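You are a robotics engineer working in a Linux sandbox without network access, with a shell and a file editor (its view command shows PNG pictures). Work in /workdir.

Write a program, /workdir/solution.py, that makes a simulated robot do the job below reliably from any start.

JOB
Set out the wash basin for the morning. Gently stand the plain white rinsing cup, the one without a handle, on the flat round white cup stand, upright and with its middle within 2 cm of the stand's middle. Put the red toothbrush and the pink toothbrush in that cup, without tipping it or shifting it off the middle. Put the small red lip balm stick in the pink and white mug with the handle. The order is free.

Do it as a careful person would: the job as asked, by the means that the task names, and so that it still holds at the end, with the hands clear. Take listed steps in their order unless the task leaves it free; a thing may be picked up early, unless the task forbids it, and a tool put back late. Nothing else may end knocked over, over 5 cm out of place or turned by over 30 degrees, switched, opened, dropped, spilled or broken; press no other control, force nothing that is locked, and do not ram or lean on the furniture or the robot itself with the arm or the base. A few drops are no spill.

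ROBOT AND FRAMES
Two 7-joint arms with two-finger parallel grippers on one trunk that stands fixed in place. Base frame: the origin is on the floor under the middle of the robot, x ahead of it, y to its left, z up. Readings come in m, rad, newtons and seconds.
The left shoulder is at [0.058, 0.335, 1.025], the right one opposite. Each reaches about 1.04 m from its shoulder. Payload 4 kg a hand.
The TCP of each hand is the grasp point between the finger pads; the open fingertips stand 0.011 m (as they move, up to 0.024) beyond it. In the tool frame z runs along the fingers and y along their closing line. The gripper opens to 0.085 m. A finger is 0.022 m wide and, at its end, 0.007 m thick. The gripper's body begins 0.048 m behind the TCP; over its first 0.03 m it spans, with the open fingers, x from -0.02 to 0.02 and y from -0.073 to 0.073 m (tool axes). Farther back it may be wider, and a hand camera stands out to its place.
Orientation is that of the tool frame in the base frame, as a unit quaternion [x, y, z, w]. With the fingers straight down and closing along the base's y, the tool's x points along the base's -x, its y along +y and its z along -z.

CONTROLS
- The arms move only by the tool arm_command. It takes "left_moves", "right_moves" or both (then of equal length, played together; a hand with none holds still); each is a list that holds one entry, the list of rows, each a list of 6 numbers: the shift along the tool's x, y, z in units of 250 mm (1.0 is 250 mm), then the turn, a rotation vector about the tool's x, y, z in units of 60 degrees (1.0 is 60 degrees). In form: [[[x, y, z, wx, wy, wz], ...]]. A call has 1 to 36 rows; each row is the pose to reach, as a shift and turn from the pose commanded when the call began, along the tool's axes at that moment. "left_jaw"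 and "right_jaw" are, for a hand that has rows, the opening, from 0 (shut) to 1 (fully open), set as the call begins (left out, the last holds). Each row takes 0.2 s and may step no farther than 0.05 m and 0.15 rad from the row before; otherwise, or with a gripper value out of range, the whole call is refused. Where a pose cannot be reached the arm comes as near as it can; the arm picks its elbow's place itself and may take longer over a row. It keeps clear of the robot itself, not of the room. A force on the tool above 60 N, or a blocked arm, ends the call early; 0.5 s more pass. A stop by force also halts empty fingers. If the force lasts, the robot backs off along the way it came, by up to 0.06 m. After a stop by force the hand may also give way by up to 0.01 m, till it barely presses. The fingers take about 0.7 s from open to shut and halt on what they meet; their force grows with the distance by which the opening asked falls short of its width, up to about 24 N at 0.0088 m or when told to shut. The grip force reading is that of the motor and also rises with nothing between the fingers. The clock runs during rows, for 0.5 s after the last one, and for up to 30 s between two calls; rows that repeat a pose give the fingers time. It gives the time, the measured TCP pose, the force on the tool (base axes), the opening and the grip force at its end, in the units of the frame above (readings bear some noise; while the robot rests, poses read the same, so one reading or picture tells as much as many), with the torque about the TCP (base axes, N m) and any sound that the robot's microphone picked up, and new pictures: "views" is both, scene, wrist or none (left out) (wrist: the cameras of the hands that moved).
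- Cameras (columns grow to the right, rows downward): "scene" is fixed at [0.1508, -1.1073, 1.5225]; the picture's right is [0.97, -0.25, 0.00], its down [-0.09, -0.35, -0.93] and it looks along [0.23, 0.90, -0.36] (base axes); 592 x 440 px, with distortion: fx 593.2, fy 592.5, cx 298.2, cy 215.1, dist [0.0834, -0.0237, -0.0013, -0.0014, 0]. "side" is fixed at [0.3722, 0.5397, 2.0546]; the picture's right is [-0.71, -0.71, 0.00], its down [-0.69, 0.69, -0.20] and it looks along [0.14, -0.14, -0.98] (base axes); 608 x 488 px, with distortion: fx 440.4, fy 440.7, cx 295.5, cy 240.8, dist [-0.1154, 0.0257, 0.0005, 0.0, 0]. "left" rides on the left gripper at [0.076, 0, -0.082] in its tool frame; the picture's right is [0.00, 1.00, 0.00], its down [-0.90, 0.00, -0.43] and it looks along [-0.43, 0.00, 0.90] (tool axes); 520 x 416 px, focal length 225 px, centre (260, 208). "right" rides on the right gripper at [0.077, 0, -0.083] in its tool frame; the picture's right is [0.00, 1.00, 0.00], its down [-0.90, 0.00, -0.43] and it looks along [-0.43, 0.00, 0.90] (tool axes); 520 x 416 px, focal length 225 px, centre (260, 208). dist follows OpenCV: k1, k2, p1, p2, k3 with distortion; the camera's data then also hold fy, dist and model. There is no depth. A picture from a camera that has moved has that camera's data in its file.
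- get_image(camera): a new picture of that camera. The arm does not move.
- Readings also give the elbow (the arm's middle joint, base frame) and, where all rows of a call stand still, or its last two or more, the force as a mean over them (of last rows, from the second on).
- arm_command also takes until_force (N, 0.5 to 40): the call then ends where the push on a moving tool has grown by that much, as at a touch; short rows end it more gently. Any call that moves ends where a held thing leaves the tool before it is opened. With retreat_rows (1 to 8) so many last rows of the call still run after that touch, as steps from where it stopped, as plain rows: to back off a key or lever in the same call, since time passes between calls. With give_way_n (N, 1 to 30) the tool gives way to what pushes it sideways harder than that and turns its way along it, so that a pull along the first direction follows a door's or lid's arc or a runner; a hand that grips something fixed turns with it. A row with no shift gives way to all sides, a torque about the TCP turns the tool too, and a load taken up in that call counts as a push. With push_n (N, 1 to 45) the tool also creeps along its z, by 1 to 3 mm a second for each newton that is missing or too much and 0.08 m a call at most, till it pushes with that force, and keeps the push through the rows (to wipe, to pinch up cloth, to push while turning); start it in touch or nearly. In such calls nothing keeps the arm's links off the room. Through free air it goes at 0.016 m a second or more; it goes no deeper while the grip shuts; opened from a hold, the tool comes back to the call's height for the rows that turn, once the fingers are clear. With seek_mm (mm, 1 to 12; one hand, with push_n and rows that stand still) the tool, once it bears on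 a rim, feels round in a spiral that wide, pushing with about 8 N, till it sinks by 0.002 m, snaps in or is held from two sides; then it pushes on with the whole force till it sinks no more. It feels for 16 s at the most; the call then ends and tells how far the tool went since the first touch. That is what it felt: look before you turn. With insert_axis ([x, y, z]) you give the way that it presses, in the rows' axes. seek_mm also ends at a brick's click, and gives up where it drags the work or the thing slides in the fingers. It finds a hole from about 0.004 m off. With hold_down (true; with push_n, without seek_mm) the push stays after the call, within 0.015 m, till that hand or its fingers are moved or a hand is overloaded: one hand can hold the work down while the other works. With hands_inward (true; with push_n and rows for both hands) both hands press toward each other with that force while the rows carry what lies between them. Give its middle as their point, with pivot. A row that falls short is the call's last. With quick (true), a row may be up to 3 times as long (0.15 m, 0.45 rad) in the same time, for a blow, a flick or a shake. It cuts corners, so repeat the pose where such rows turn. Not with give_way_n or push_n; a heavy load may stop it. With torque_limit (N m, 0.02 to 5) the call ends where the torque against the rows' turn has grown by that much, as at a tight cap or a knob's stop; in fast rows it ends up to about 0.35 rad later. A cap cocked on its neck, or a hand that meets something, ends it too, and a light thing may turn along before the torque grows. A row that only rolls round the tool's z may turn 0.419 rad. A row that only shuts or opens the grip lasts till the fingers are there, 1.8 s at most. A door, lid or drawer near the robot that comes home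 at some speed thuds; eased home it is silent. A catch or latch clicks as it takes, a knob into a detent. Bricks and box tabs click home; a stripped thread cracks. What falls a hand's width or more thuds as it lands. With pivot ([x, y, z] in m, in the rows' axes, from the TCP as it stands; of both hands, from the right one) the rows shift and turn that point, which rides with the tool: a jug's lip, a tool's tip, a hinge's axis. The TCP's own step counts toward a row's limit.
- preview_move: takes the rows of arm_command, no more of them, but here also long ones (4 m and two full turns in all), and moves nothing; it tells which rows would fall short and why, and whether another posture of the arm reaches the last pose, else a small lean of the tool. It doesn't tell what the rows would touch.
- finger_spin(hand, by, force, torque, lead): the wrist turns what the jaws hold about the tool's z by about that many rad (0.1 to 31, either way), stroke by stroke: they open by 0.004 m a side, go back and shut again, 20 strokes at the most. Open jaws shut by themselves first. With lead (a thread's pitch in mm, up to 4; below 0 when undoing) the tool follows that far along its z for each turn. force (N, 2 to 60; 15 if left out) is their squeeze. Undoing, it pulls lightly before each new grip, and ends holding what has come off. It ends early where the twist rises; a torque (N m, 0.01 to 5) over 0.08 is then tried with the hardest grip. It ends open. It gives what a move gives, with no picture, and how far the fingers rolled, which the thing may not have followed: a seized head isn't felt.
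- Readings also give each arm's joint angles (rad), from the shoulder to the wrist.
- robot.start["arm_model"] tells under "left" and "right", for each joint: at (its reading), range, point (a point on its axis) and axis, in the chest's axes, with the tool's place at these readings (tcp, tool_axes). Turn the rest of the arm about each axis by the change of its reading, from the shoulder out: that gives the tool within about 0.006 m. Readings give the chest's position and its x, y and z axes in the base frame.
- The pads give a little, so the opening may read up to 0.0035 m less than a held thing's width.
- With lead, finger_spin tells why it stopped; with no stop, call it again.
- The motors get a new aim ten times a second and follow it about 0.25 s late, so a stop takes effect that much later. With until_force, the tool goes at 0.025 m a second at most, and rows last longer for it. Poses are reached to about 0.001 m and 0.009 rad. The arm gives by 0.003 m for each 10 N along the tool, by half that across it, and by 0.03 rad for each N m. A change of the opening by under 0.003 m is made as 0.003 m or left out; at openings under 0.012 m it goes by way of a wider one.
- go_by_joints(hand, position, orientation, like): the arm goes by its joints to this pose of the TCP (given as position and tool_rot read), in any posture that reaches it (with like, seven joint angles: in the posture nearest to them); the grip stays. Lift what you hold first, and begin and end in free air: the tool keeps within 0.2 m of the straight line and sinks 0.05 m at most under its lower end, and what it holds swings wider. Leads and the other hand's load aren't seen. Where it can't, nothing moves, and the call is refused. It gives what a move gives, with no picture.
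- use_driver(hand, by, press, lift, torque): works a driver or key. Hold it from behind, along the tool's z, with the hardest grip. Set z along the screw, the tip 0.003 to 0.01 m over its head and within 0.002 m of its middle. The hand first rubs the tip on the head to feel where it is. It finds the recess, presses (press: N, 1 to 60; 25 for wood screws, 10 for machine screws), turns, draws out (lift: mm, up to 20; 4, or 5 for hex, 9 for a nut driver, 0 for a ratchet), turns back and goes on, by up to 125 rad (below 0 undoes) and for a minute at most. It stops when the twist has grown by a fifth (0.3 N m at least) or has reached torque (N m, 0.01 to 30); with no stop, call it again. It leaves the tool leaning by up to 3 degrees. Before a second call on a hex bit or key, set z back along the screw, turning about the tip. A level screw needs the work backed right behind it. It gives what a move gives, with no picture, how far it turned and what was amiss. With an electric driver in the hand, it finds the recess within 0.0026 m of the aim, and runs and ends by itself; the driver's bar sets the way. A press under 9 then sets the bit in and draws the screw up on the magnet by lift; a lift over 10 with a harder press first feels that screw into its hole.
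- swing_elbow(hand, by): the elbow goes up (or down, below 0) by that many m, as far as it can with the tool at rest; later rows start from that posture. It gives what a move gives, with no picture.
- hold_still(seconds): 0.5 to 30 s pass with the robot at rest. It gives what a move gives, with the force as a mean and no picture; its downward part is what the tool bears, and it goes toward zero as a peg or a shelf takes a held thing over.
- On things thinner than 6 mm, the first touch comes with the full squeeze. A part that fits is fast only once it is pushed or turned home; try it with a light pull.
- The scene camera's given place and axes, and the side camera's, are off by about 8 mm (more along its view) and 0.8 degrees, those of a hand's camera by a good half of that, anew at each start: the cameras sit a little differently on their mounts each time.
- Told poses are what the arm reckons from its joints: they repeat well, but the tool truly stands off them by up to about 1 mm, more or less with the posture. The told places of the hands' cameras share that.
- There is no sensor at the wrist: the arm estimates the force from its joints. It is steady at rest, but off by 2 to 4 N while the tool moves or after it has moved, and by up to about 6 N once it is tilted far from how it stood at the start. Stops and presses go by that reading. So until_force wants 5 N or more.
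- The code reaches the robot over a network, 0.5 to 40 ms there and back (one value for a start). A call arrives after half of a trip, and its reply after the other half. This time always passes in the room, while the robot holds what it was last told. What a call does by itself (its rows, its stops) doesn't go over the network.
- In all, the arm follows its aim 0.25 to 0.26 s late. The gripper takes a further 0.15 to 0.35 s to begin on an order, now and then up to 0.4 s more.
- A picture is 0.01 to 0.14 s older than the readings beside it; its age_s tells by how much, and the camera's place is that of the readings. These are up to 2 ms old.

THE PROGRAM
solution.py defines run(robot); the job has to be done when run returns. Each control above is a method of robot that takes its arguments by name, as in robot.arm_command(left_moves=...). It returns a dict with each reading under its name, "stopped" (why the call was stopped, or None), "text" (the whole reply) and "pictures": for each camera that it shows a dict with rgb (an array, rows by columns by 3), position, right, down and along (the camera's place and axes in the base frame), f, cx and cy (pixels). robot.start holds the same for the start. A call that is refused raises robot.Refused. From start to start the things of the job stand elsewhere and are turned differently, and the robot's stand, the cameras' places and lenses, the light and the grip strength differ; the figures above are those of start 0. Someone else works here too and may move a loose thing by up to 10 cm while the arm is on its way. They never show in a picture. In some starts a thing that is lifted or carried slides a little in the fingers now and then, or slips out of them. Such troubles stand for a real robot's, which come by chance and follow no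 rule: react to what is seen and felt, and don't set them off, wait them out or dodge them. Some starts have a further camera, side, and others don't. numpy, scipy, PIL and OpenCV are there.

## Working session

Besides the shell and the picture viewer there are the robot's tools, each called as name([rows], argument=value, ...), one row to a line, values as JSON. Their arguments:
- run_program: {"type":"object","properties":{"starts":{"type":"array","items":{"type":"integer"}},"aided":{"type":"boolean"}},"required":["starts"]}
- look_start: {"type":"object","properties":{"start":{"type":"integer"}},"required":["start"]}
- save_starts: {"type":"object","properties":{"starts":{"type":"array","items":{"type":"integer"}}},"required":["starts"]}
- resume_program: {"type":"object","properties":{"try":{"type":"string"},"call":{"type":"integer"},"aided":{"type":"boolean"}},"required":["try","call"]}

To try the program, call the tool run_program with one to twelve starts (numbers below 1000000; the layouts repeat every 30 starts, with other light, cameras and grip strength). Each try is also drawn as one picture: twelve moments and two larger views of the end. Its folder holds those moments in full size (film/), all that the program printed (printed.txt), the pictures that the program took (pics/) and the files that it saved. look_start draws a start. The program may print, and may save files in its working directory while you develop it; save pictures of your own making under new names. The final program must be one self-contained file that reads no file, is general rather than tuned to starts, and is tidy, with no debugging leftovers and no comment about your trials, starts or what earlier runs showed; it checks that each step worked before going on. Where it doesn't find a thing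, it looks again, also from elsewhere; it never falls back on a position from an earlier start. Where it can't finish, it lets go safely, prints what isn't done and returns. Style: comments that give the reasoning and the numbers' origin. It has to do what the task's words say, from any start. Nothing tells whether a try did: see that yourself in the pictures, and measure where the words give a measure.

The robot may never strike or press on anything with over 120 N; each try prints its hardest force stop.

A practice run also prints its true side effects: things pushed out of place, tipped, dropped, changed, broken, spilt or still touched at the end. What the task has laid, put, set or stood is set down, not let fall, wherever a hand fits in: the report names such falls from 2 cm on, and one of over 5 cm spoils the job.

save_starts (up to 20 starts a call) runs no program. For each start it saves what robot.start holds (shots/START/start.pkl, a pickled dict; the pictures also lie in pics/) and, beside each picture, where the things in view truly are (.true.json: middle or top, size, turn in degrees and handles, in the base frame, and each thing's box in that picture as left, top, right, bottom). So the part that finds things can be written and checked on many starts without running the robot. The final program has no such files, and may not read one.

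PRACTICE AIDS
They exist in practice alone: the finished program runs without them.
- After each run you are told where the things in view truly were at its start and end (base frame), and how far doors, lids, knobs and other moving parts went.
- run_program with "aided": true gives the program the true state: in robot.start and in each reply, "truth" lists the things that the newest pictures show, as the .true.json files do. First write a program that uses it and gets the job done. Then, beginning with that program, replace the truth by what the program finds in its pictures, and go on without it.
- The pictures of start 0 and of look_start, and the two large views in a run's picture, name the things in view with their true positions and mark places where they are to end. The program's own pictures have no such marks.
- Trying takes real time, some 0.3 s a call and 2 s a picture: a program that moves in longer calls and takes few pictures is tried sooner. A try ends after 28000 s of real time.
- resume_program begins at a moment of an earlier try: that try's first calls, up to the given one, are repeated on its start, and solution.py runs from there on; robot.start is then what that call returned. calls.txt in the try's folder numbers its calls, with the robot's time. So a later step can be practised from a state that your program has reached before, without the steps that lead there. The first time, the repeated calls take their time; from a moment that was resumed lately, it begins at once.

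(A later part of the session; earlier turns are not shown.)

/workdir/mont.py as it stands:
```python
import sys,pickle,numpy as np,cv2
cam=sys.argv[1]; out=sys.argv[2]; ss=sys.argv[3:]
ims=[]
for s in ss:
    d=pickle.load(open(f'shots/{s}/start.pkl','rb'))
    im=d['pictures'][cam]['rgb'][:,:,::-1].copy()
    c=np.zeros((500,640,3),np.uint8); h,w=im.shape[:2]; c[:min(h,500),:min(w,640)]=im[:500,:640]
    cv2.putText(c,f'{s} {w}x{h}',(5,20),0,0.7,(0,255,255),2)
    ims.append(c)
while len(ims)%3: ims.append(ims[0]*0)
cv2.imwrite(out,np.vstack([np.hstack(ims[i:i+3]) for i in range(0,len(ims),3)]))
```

View /workdir/v/a.png

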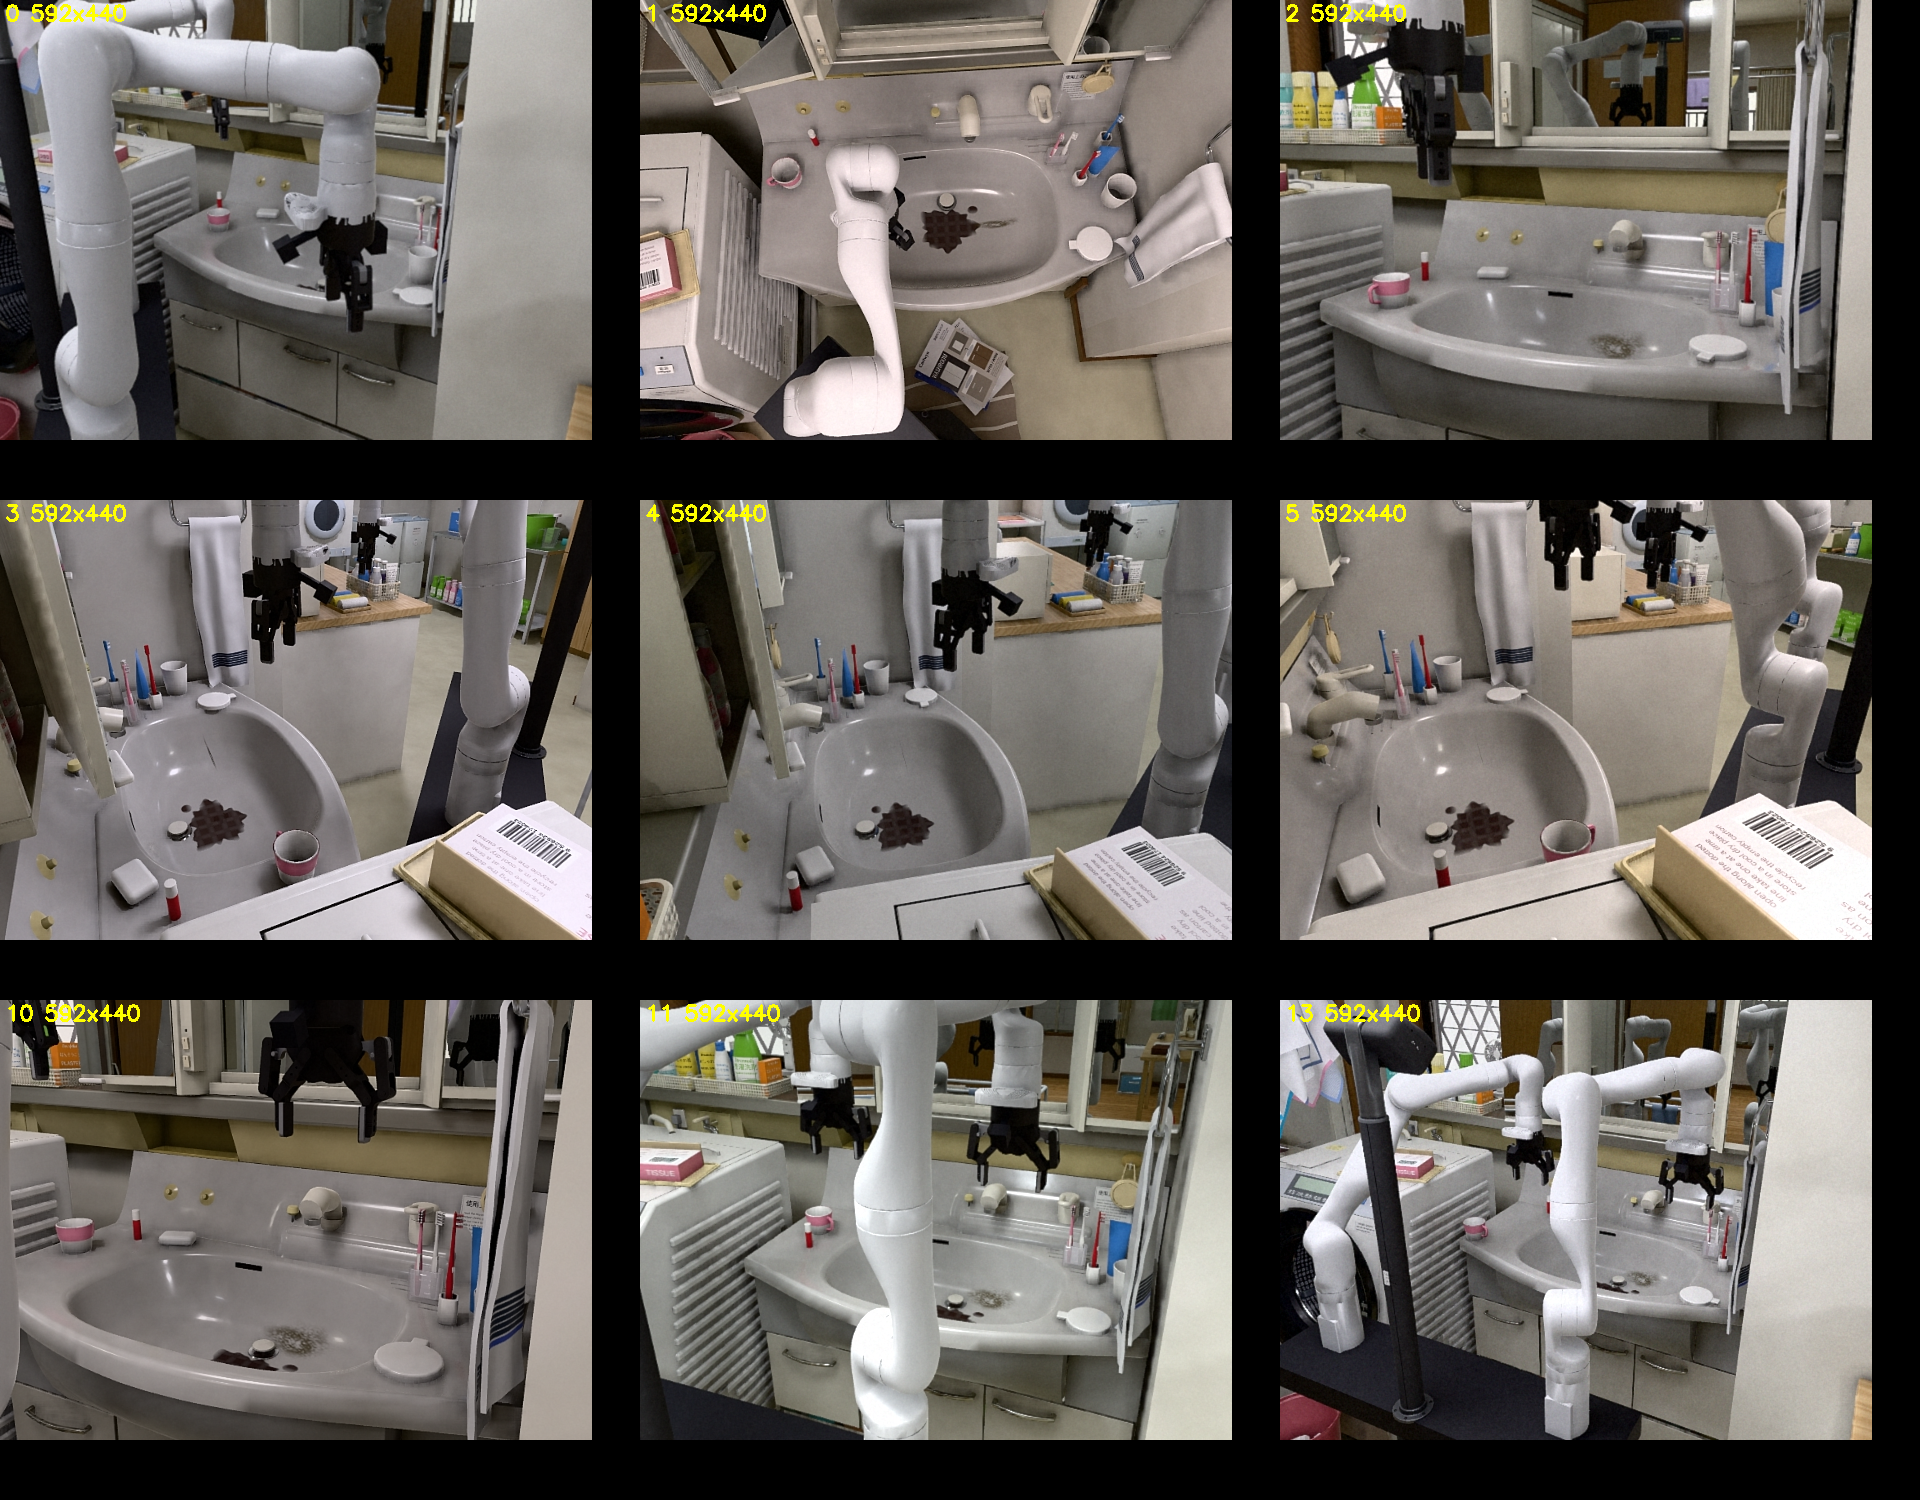

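View /workdir/v/b.png

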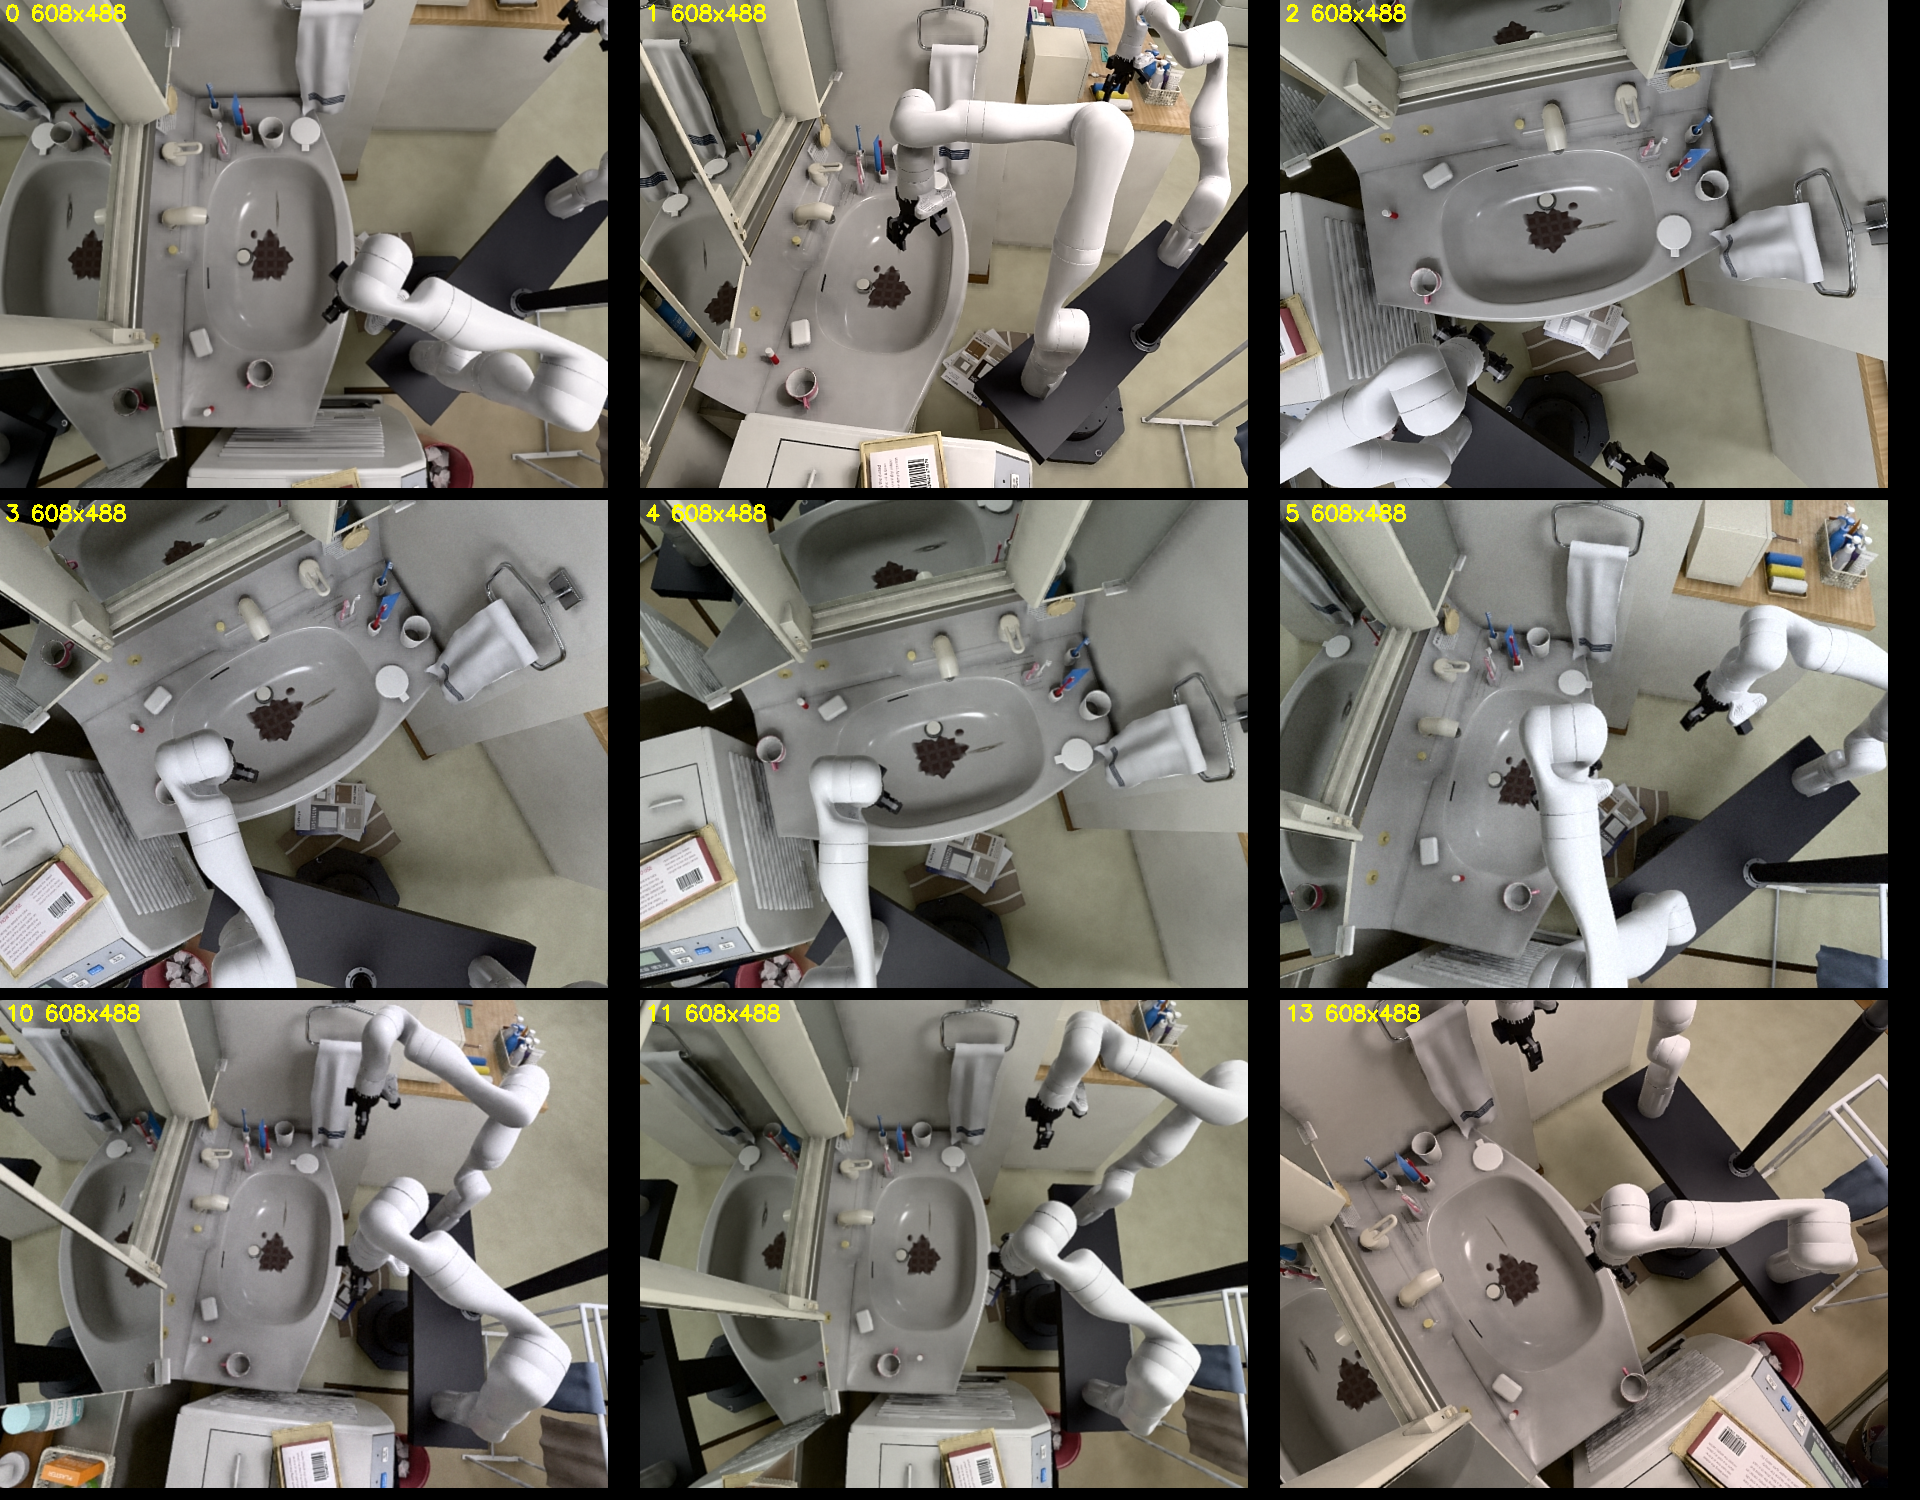

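```bash
cd /workdir; cat > crop.py <<'E'
import sys,cv2
f,out=sys.argv[1:3]; x0,y0,x1,y1,k=map(int,sys.argv[3:8])
im=cv2.imread(f)[y0:y1,x0:x1]
cv2.imwrite(out,cv2.resize(im,None,fx=k,fy=k,interpolation=cv2.INTER_CUBIC))
E
python3 crop.py shots/10/pics/000_scene.png v/a.png 330 150 592 420 4; python3 crop.py shots/1/pics/000_scene.png v/b.png 360 20 592 300 4; python3 crop.py shots/5/pics/000_scene.png v/c.png 0 80 300 280 4; python3 mont.py left v/d.png 0 1 2 3 5 6 10 13 20
```

```text
(no output)
```

View /workdir/v/a.png

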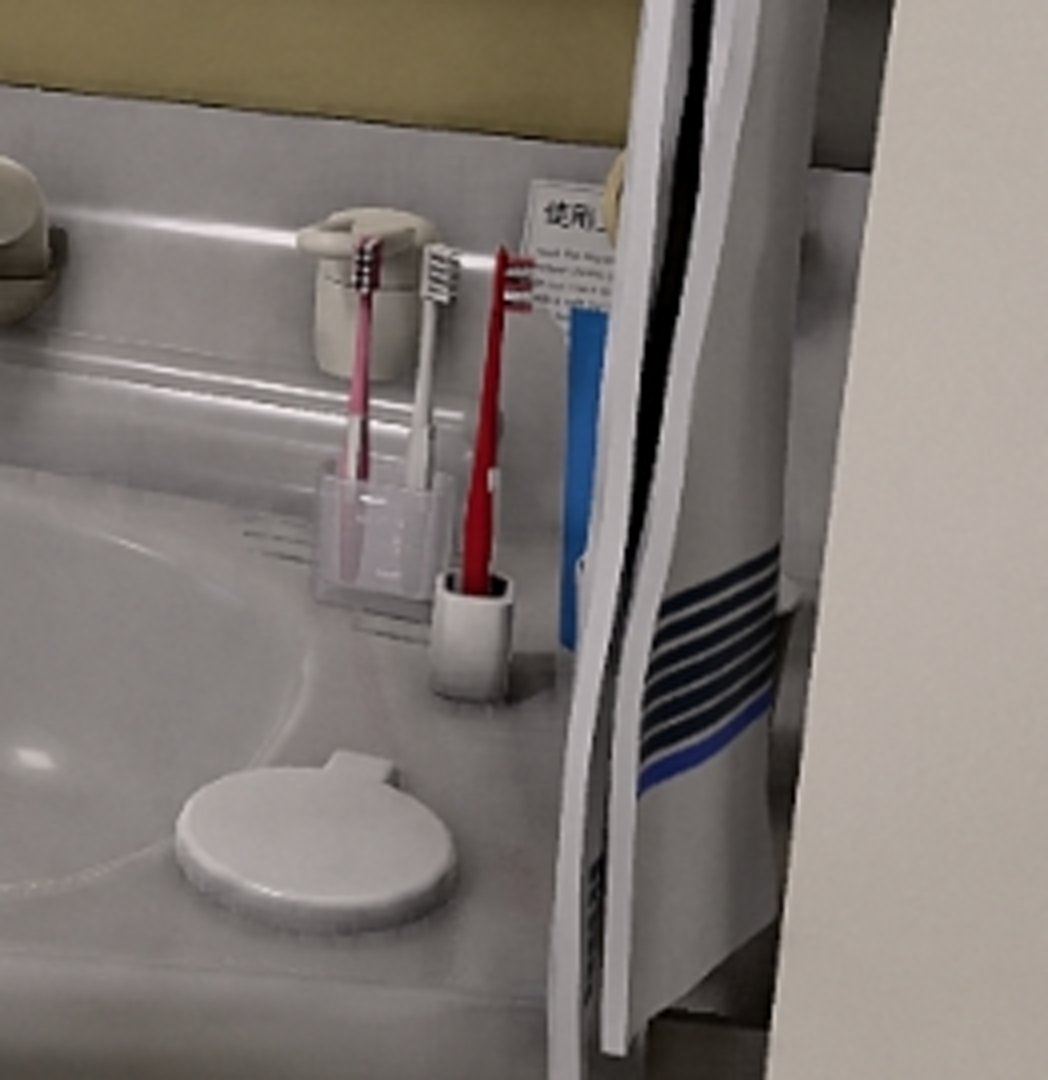

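View /workdir/v/b.png

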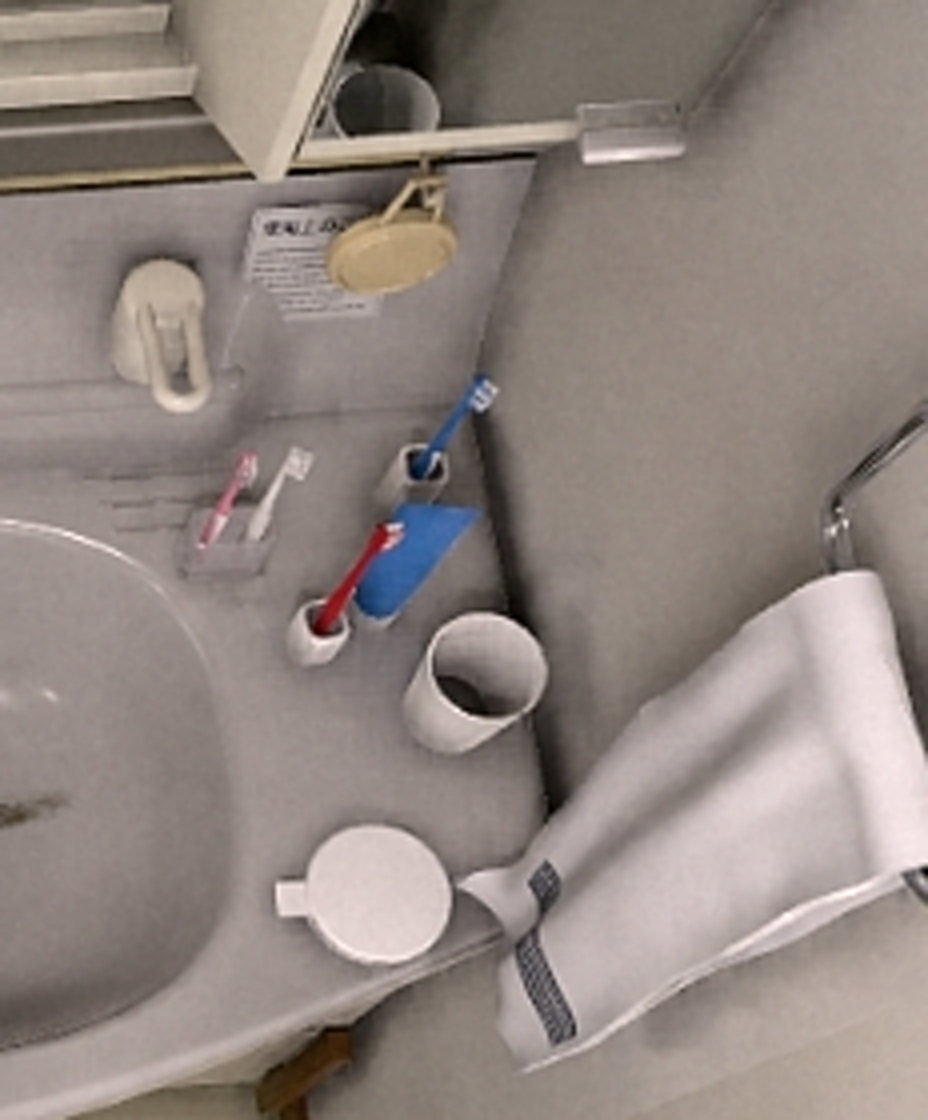

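View /workdir/v/d.png

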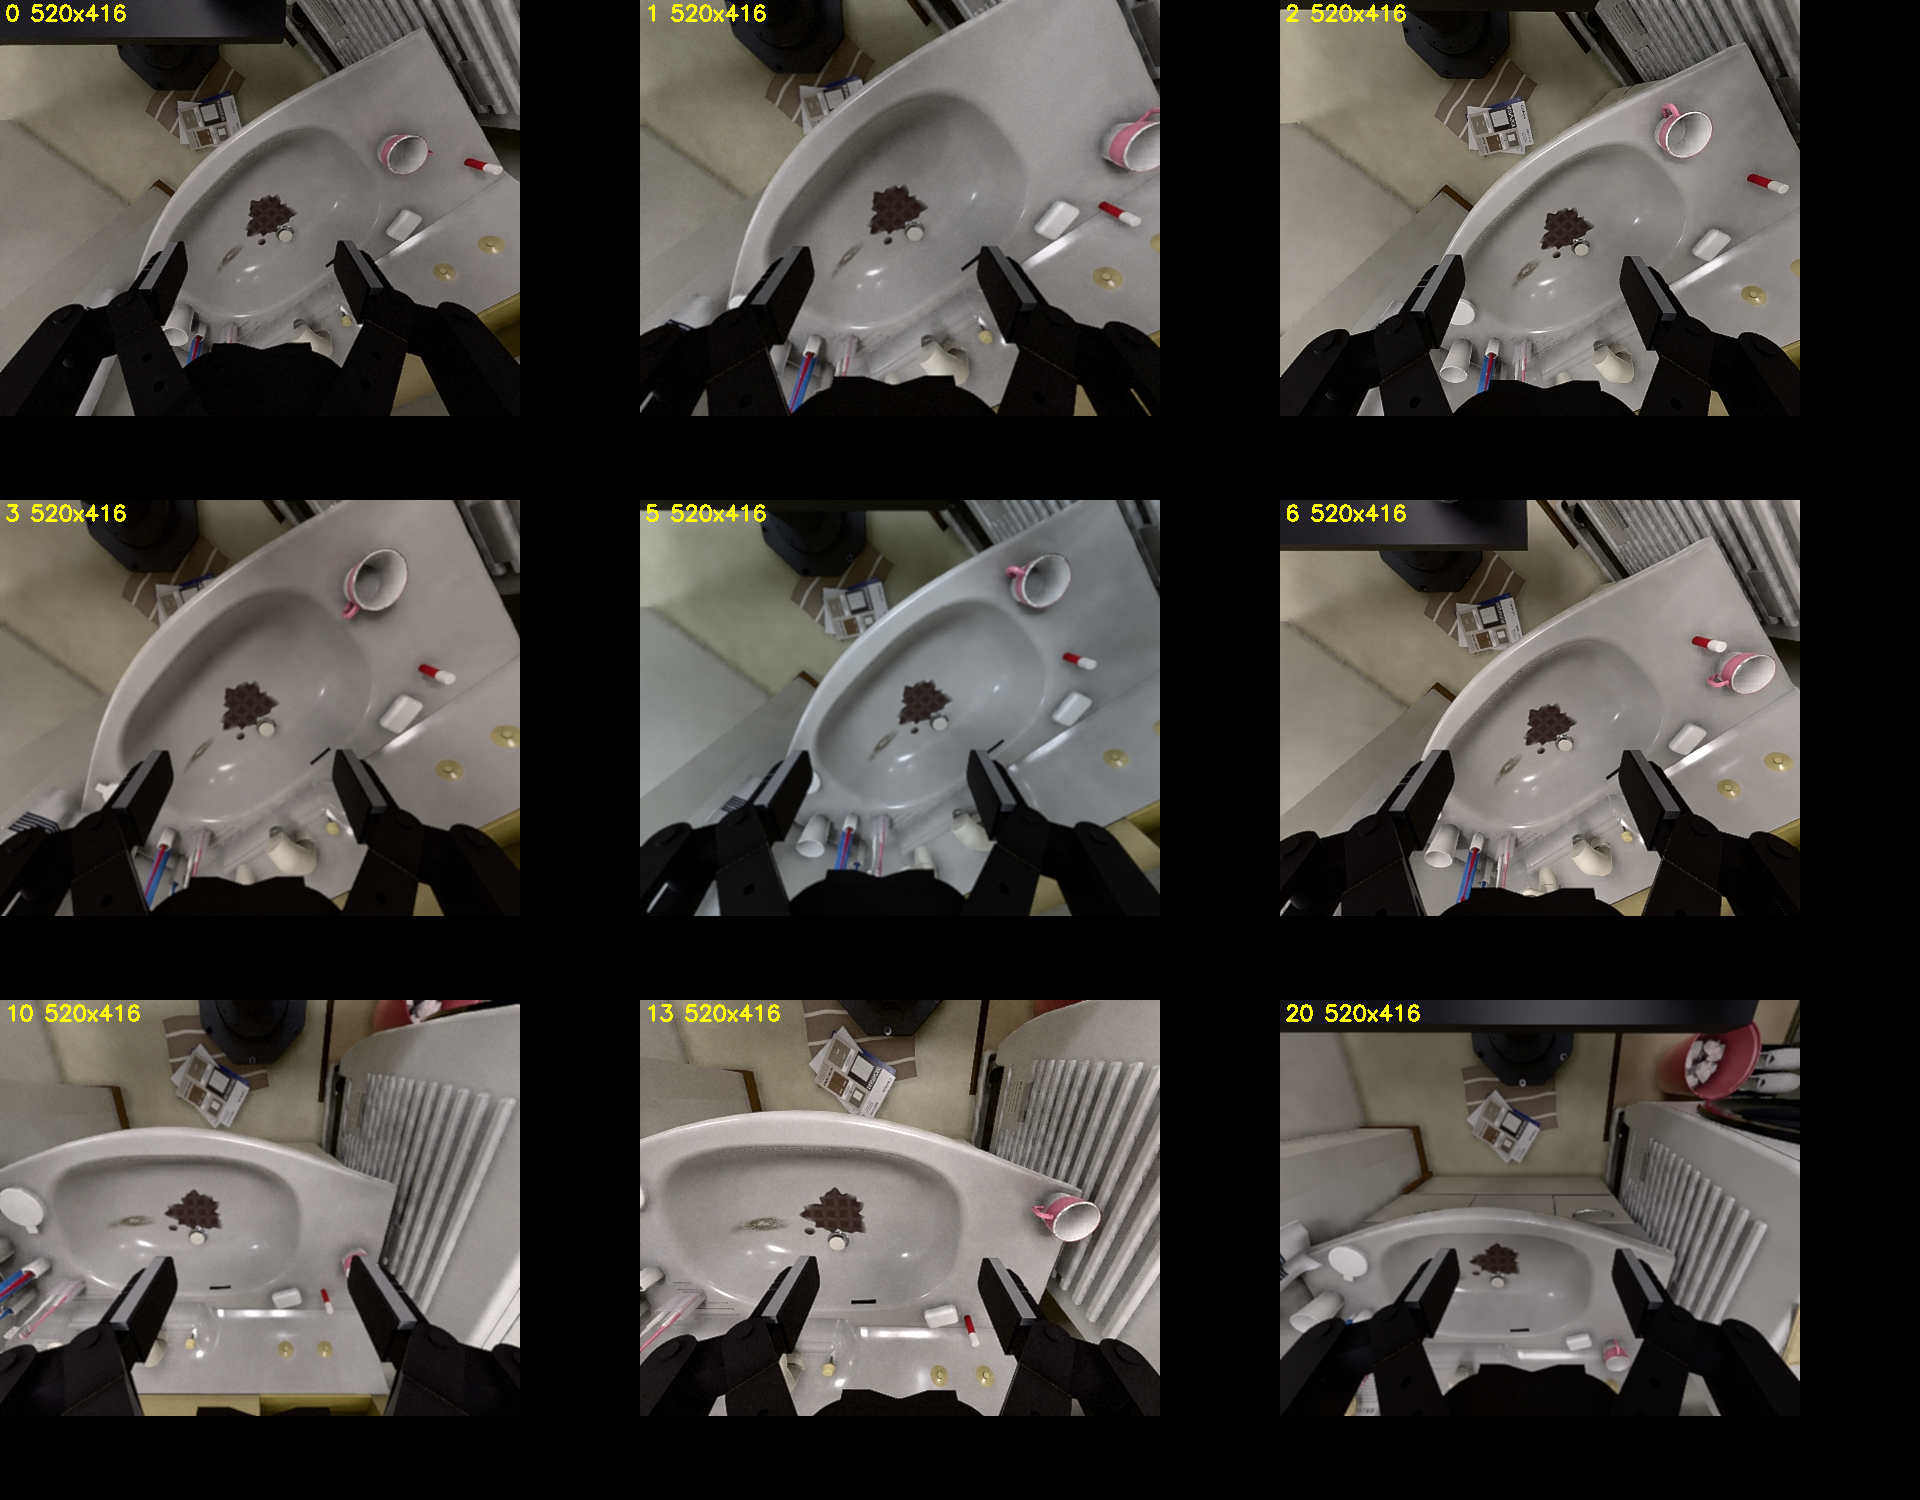

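```bash
cd /workdir; cat > common.py <<'E'
import json,pickle,os,numpy as np,cv2
def load(s): return pickle.load(open(f'/workdir/shots/{s}/start.pkl','rb'))
def truth(s): return json.load(open(f'/workdir/shots/{s}/pics/000_scene.true.json'))['things']
def Rz(a): c,s=np.cos(a),np.sin(a); return np.array([[c,-s,0],[s,c,0],[0,0,1]])
RED=np.array([0.7505,-0.5255,0])
def frame_from(things):
    "room -> base: p_base = R p + t"
    r=[x for x in things if x['name']=='toothbrush' and x['size'][2]>0.17][0]
    a=np.radians(r['yaw']-10); R=Rz(a)
    t=np.array(r['centre'][:2]+[0])-R@RED
    return R,t,a
def frame(s): return frame_from(truth(s))
def starts(): return sorted(int(x) for x in os.listdir('/workdir/shots'))
def project(p,P):
    P=np.asarray(P,float); d=P-np.asarray(p['position'])
    z=d@np.asarray(p['along']); x=d@np.asarray(p['right'])/z; y=d@np.asarray(p['down'])/z
    if 'dist' in p:
        k1,k2,p1,p2,k3=p['dist']; r2=x*x+y*y; g=1+k1*r2+k2*r2*r2+k3*r2**3
        x,y=x*g+2*p1*x*y+p2*(r2+2*x*x), y*g+p1*(r2+2*y*y)+2*p2*x*y
    return np.stack([p['f']*x+p['cx'],p.get('fy',p['f'])*y+p['cy']],-1),z
def ray(p,uv):
    uv=np.asarray(uv,float).reshape(-1,2)
    K=np.array([[p['f'],0,p['cx']],[0,p.get('fy',p['f']),p['cy']],[0,0,1]])
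    n=cv2.undistortPoints(uv[:,None],K,np.array(p.get('dist',[0]*5),float))[:,0]
    d=n[:,:1]*np.asarray(p['right'])+n[:,1:]*np.asarray(p['down'])+np.asarray(p['along'])
    return d/np.linalg.norm(d,axis=1,keepdims=True)
def to_room(p,R,t):
    q=dict(p); q['position']=R.T@(np.asarray(p['position'])-t)
    for k in('right','down','along'): q[k]=R.T@np.asarray(p[k])
    return q
E
python3 - <<'E'
from common import *
np.set_printoptions(precision=3,suppress=True,linewidth=200)
for s in starts():
    R,t,a=frame(s); d=load(s)
    T={x['name']:x for x in truth(s)}
    f=lambda n:(R.T@(np.array(T[n]['centre'])-t))[:2]
    print(s,round(np.degrees(a)),'base',(-R.T@t)[:2],'cup',f('rinsing cup'),'stand',f('cup stand'),round(T['cup stand']['yaw']-np.degrees(a)),'balm',f('lip balm stick'),'mug',f('gargling mug'),'L',(R.T@(d['left_position']-t)),'R',(R.T@(d['right_position']-t)))
for s in starts():
    R,t,a=frame(s); d=load(s)
    print(s,[ (c,to_room(d['pictures'][c],R,t)['position'],d['pictures'][c]['f']) for c in ('scene','side')], d['pictures']['left']['f'])
E
```

```text
0 45 base [-0.05 -0.05] cup [ 0.673 -0.511] stand [ 0.573 -0.529] -90 balm [0.836 0.28 ] mug [0.703 0.185] L [ 0.492 -0.008  1.174] R [-0.072 -0.633  1.113]
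1 45 base [-0.05 -0.05] cup [ 0.695 -0.605] stand [ 0.573 -0.529] -90 balm [0.913 0.183] mug [0.805 0.26 ] L [ 0.555 -0.024  1.101] R [-0.021 -0.747  1.065]
2 45 base [-0.1 -0. ] cup [ 0.695 -0.605] stand [ 0.59  -0.495] -10 balm [0.784 0.24 ] mug [0.577 0.17 ] L [ 0.443 -0.025  1.147] R [ 0.161 -0.271  1.107]
3 45 base [-0.05 -0.05] cup [ 0.68  -0.605] stand [ 0.588 -0.494] 8 balm [0.821 0.181] mug [0.626 0.167] L [ 0.576 -0.01   1.114] R [-0.029 -0.751  1.067]
4 45 base [-0.05 -0.05] cup [ 0.688 -0.61 ] stand [ 0.573 -0.529] -90 balm [0.895 0.176] mug [0.773 0.285] L [0.582 0.012 1.127] R [-0.021 -0.747  1.097]
5 45 base [-0.05 -0.05] cup [ 0.695 -0.605] stand [ 0.555 -0.503] 3 balm [0.758 0.154] mug [0.574 0.161] L [ 0.493 -0.075  1.167] R [ 0.222 -0.31   1.108]
6 45 base [-0.1   -0.101] cup [ 0.672 -0.564] stand [ 0.573 -0.529] -90 balm [0.686 0.228] mug [0.774 0.237] L [0.475 0.013 1.158] R [ 0.193 -0.335  1.067]
7 45 base [-0.05 -0.05] cup [ 0.691 -0.627] stand [ 0.573 -0.529] -90 balm [0.714 0.171] mug [0.681 0.254] L [0.586 0.016 1.15 ] R [-0.031 -0.753  1.091]
8 45 base [-0.05 -0.05] cup [ 0.695 -0.605] stand [ 0.573 -0.529] -90 balm [0.887 0.222] mug [0.728 0.204] L [ 0.577 -0.039  1.144] R [-0.024 -0.749  1.086]
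9 45 base [-0.05 -0.05] cup [ 0.69 -0.62] stand [ 0.573 -0.529] -90 balm [0.654 0.148] mug [0.61  0.263] L [ 0.494 -0.067  1.19 ] R [ 0.221 -0.313  1.094]
10 0 base [0.    0.001] cup [ 0.695 -0.604] stand [ 0.603 -0.504] 179 balm [0.853 0.201] mug [0.749 0.264] L [0.459 0.034 1.175] R [ 0.451 -0.435  1.129]
11 0 base [-0.001 -0.   ] cup [ 0.694 -0.605] stand [ 0.572 -0.528] -90 balm [0.671 0.209] mug [0.764 0.224] L [ 0.459 -0.027  1.149] R [ 0.358 -0.409  1.169]
12 45 base [-0.05 -0.05] cup [ 0.695 -0.605] stand [ 0.573 -0.529] -90 balm [0.715 0.292] mug [0.62  0.208] L [0.565 0.014 1.122] R [ 0.216 -0.315  1.138]
13 0 base [-0.051 -0.049] cup [ 0.694 -0.605] stand [ 0.556 -0.508] 86 balm [0.885 0.168] mug [0.584 0.274] L [ 0.49  -0.002  1.086] R [ 0.381 -0.504  1.151]
14 45 base [-0.1   -0.101] cup [ 0.695 -0.605] stand [ 0.582 -0.504] 10 balm [0.832 0.254] mug [0.713 0.276] L [ 0.436 -0.014  1.193] R [-0.115 -0.678  1.177]
15 45 base [-0.05 -0.05] cup [ 0.671 -0.576] stand [ 0.573 -0.529] -90 balm [0.87  0.303] mug [0.667 0.203] L [0.665 0.047 1.066] R [ 0.224 -0.307  1.123]
16 45 base [-0.05 -0.05] cup [ 0.695 -0.605] stand [ 0.567 -0.528] 93 balm [0.808 0.182] mug [0.644 0.262] L [ 0.493 -0.034  1.154] R [-0.082 -0.638  1.12 ]
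17 45 base [-0.05 -0.05] cup [ 0.695 -0.605] stand [ 0.579 -0.512] -69 balm [0.816 0.186] mug [0.706 0.245] L [0.573 0.023 1.158] R [-0.08  -0.638  1.104]
18 45 base [-0.1 -0. ] cup [ 0.695 -0.605] stand [ 0.573 -0.529] -90 balm [0.745 0.32 ] mug [0.702 0.184] L [0.524 0.067 1.147] R [-0.087 -0.705  1.065]
19 45 base [-0.1   -0.101] cup [ 0.695 -0.605] stand [ 0.579 -0.504] -13 balm [0.852 0.216] mug [0.632 0.2  ] L [ 0.438 -0.029  1.195] R [ 0.179 -0.353  1.066]
20 0 base [-0.101 -0.099] cup [ 0.695 -0.605] stand [ 0.571 -0.513] 159 balm [0.77  0.321] mug [0.887 0.212] L [ 0.268 -0.024  1.168] R [ 0.143 -0.722  1.097]
21 45 base [-0.1  -0.05] cup [ 0.674 -0.569] stand [ 0.573 -0.528] -90 balm [0.717 0.144] mug [0.667 0.292] L [ 0.488 -0.056  1.134] R [-0.067 -0.744  1.096]
22 45 base [-0.1  -0.05] cup [ 0.68  -0.569] stand [ 0.573 -0.528] -90 balm [0.803 0.193] mug [0.786 0.275] L [ 0.526 -0.016  1.106] R [ 0.169 -0.313  1.066]
23 45 base [-0.05 -0.05] cup [ 0.695 -0.605] stand [ 0.636 -0.501] 7 balm [0.719 0.287] mug [0.645 0.257] L [0.574 0.01  1.152] R [ 0.218 -0.315  1.065]
24 45 base [-0.051 -0.   ] cup [ 0.685 -0.628] stand [ 0.613 -0.512] -182 balm [0.666 0.282] mug [0.781 0.247] L [ 0.493 -0.     1.175] R [-0.099 -0.595  1.143]
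25 45 base [-0.05 -0.05] cup [ 0.695 -0.605] stand [ 0.577 -0.505] -193 balm [0.893 0.215] mug [0.552 0.153] L [ 0.555 -0.039  1.145] R [ 0.211 -0.321  1.065]
26 45 base [-0.05 -0.05] cup [ 0.673 -0.618] stand [ 0.573 -0.529] -90 balm [0.907 0.003] mug [0.67  0.204] L [ 0.493 -0.049  1.179] R [ 0.219 -0.313  1.066]
27 45 base [-0.05 -0.05] cup [ 0.695 -0.605] stand [ 0.577 -0.518] -10 balm [0.759 0.136] mug [0.678 0.3  ] L [ 0.494 -0.035  1.175] R [-0.024 -0.75   1.066]
28 45 base [-0.1 -0. ] cup [ 0.678 -0.562] stand [ 0.573 -0.529] -90 balm [0.75  0.246] mug [0.62  0.172] L [0.443 0.007 1.19 ] R [ 0.177 -0.255  1.066]
29 45 base [-0.1   -0.101] cup [ 0.695 -0.605] stand [ 0.573 -0.529] -90 balm [0.828 0.17 ] mug [0.639 0.274] L [ 0.525 -0.057  1.137] R [ 0.179 -0.353  1.097]
30 45 base [-0.05 -0.05] cup [ 0.673 -0.511] stand [ 0.573 -0.529] -90 balm [0.836 0.28 ] mug [0.703 0.185] L [0.559 0.062 1.13 ] R [-0.073 -0.633  1.153]
31 45 base [-0.05 -0.05] cup [ 0.695 -0.605] stand [ 0.573 -0.529] -90 balm [0.913 0.183] mug [0.805 0.26 ] L [0.63  0.016 1.103] R [-0.079 -0.636  1.108]
60 45 base [-0.05 -0.05] cup [ 0.673 -0.51 ] stand [ 0.573 -0.529] -90 balm [0.836 0.28 ] mug [0.703 0.185] L [0.487 0.035 1.184] R [ 0.238 -0.292  1.067]
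0 [('scene', array([-0.726, -0.94 ,  1.522]), 593.2), ('side', array([0.595, 0.068, 2.055]), 440.4)] 225.1
1 [('scene', array([ 0.235, -0.118,  2.133]), 525.5), ('side', array([0.457, 0.591, 1.834]), 429.5)] 225.1
2 [('scene', array([-0.357, -0.676,  1.149]), 593.2), ('side', array([ 0.546, -0.24 ,  1.985]), 446.5)] 225.1
3 [('scene', array([0.843, 0.693, 1.387]), 459.3), ('side', array([ 0.461, -0.122,  2.099]), 484.8)] 225.1
4 [('scene', array([0.792, 0.825, 1.454]), 537.1), ('side', array([ 0.486, -0.093,  2.164]), 493.3)] 225.1
5 [('scene', array([0.726, 0.679, 1.305]), 476.3), ('side', array([0.447, 0.079, 1.905]), 381.9)] 225.1
6 [('scene', array([ 0.617, -0.277,  1.942]), 318.2), ('side', array([0.706, 0.578, 1.589]), 391.9)] 225.1
7 [('scene', array([ 0.475, -0.013,  2.123]), 380.2), ('side', array([0.841, 0.675, 1.575]), 473.1)] 225.1
8 [('scene', array([-0.52 , -0.729,  1.359]), 593.2), ('side', array([ 0.477, -0.067,  2.119]), 496.2)] 225.1
9 [('scene', array([-0.336, -0.591,  1.321]), 542.0), ('side', array([0.269, 0.055, 1.958]), 422.1)] 225.1
10 [('scene', array([-0.146, -0.7  ,  1.217]), 593.2), ('side', array([0.58 , 0.242, 1.887]), 328.1)] 225.1
11 [('scene', array([-0.534, -0.623,  1.516]), 593.2), ('side', array([0.621, 0.118, 1.925]), 324.0)] 225.1
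12 [('scene', array([-0.249, -0.693,  1.289]), 587.3), ('side', array([ 0.42 , -0.049,  1.96 ]), 391.8)] 225.1
13 [('scene', array([-0.864, -0.847,  1.682]), 593.2), ('side', array([0.652, 0.096, 1.992]), 426.8)] 225.1
14 [('scene', array([ 0.248, -0.13 ,  2.154]), 514.0), ('side', array([0.709, 0.77 , 1.585]), 459.1)] 225.1
15 [('scene', array([ 0.641, -0.048,  2.003]), 372.9), ('side', array([0.23 , 0.57 , 2.114]), 572.5)] 225.1
16 [('scene', array([0.18 , 0.122, 2.063]), 346.2), ('side', array([ 0.44 , -0.479,  2.063]), 477.2)] 225.1
17 [('scene', array([-0.455, -0.855,  1.239]), 593.2), ('side', array([ 0.648, -0.198,  2.075]), 391.6)] 225.1
18 [('scene', array([-0.501, -0.89 ,  1.185]), 593.2), ('side', array([ 0.493, -0.025,  2.113]), 422.0)] 225.1
19 [('scene', array([0.234, 0.679, 1.366]), 591.3), ('side', array([0.527, 0.132, 1.931]), 344.5)] 225.1
20 [('scene', array([ 0.291, -0.378,  2.062]), 536.5), ('side', array([0.602, 0.187, 2.036]), 366.7)] 225.1
21 [('scene', array([0.702, 0.843, 1.398]), 593.2), ('side', array([ 0.497, -0.197,  2.15 ]), 467.6)] 225.1
22 [('scene', array([-0.309, -0.64 ,  1.233]), 540.7), ('side', array([0.379, 0.248, 1.905]), 407.0)] 225.1
23 [('scene', array([-0.314, -0.565,  1.338]), 565.7), ('side', array([0.603, 0.137, 1.944]), 351.3)] 225.1
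24 [('scene', array([-0.427, -0.768,  1.438]), 593.2), ('side', array([0.468, 0.187, 2.013]), 391.6)] 225.1
25 [('scene', array([0.704, 0.71 , 1.375]), 444.4), ('side', array([ 0.635, -0.103,  1.988]), 365.7)] 225.1
26 [('scene', array([0.681, 0.707, 1.346]), 501.8), ('side', array([0.313, 0.042, 1.895]), 417.8)] 225.1
27 [('scene', array([ 0.121, -0.082,  2.11 ]), 364.0), ('side', array([0.712, 0.54 , 1.834]), 417.1)] 225.1
28 [('scene', array([-0.303, -0.567,  1.324]), 495.1), ('side', array([0.266, 0.096, 1.886]), 412.8)] 225.1
29 [('scene', array([0.549, 0.754, 1.39 ]), 530.6), ('side', array([0.162, 0.003, 1.913]), 458.3)] 225.1
30 [('scene', array([-0.717, -0.917,  1.593]), 593.2), ('side', array([ 0.59 , -0.061,  2.085]), 404.6)] 225.1
31 [('scene', array([-0.756, -0.914,  1.513]), 593.2), ('side', array([ 0.353, -0.054,  2.134]), 519.4)] 225.1
60 [('scene', array([-0.3  , -0.608,  1.212]), 553.3), ('side', array([0.511, 0.133, 1.942]), 395.5)] 225.1
```

```bash
cd /workdir; cat > ortho.py <<'E'
from common import *
import sys
def ortho(p,z,X=(0.3,1.15),Y=(-0.85,0.55),res=0.001):
    # picture: up = +X, left = +Y
    xs=np.arange(X[1],X[0],-res); ys=np.arange(Y[1],Y[0],-res)
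    P=np.stack(np.meshgrid(xs,ys,indexing='ij')+(np.full((len(xs),len(ys)),z),),-1)
    uv,d=project(p,P)
    h,w=p['rgb'].shape[:2]
    ok=(d>0.05)&(uv[...,0]>0)&(uv[...,0]<w-1)&(uv[...,1]>0)&(uv[...,1]<h-1)
    im=cv2.remap(p['rgb'],uv[...,0].astype('f4'),uv[...,1].astype('f4'),cv2.INTER_CUBIC)
    return im,ok
def grid(im,X=(0.3,1.15),Y=(-0.85,0.55),res=0.001):
    im=np.ascontiguousarray(im)
    for x in np.arange(np.ceil(X[0]*10)/10,X[1],0.1):
        r=int(round((X[1]-x)/res)); cv2.line(im,(0,r),(im.shape[1],r),(0,255,255),1); cv2.putText(im,f'{x:.1f}',(2,r-2),0,0.5,(0,255,255))
    for y in np.arange(np.ceil(Y[0]*10)/10,Y[1],0.1):
        c=int(round((Y[1]-y)/res)); cv2.line(im,(c,0),(c,im.shape[0]),(0,255,255),1); cv2.putText(im,f'{y:.1f}',(c+2,12),0,0.5,(0,255,255))
    return im
if __name__=='__main__':
    L=[]
    for s in starts():
        R,t,a=frame(s); d=load(s)
        for c in('scene','side'):
            p=to_room(d['pictures'][c],R,t)
            if p['position'][2]>1.85:
                im,ok=ortho(p,0.79); im=im.astype('f2'); im[~ok]=np.nan; L.append(im)
    m=np.nanmedian(np.array(L[:24],'f4'),0)
    cv2.imwrite('v/a.png',grid(np.nan_to_num(m)[...,::-1].astype('u1')))
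E
python3 ortho.py 2>&1 | tail -1
```

```text
(no output)
```

View /workdir/v/a.png

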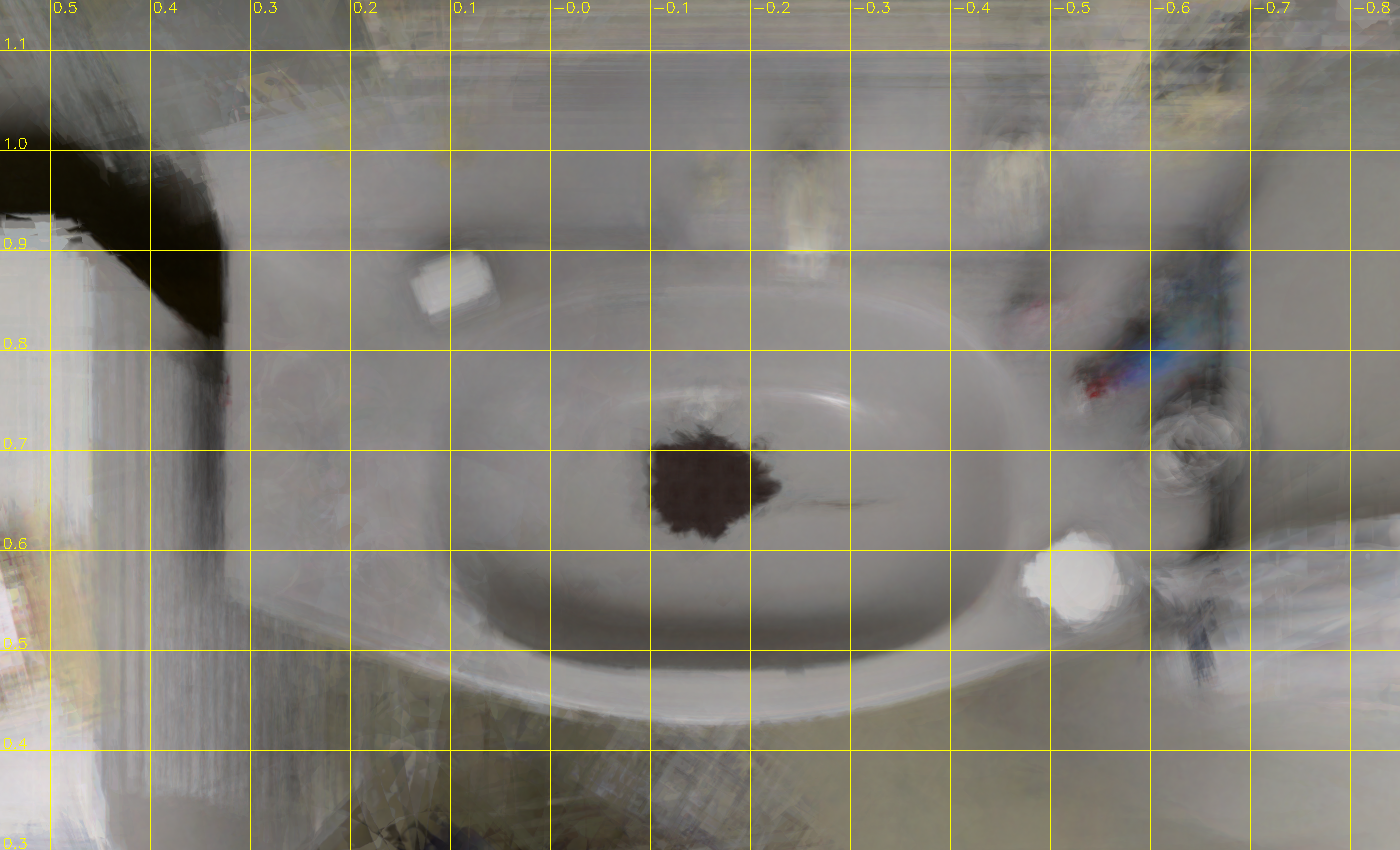

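```bash
cd /workdir; python3 mont.py scene v/a.png 6 7 8 9 12 14 15 16 17 ; python3 mont.py scene v/b.png 18 19 20 21 22 23 24 28 29
```

```text
(no output)
```

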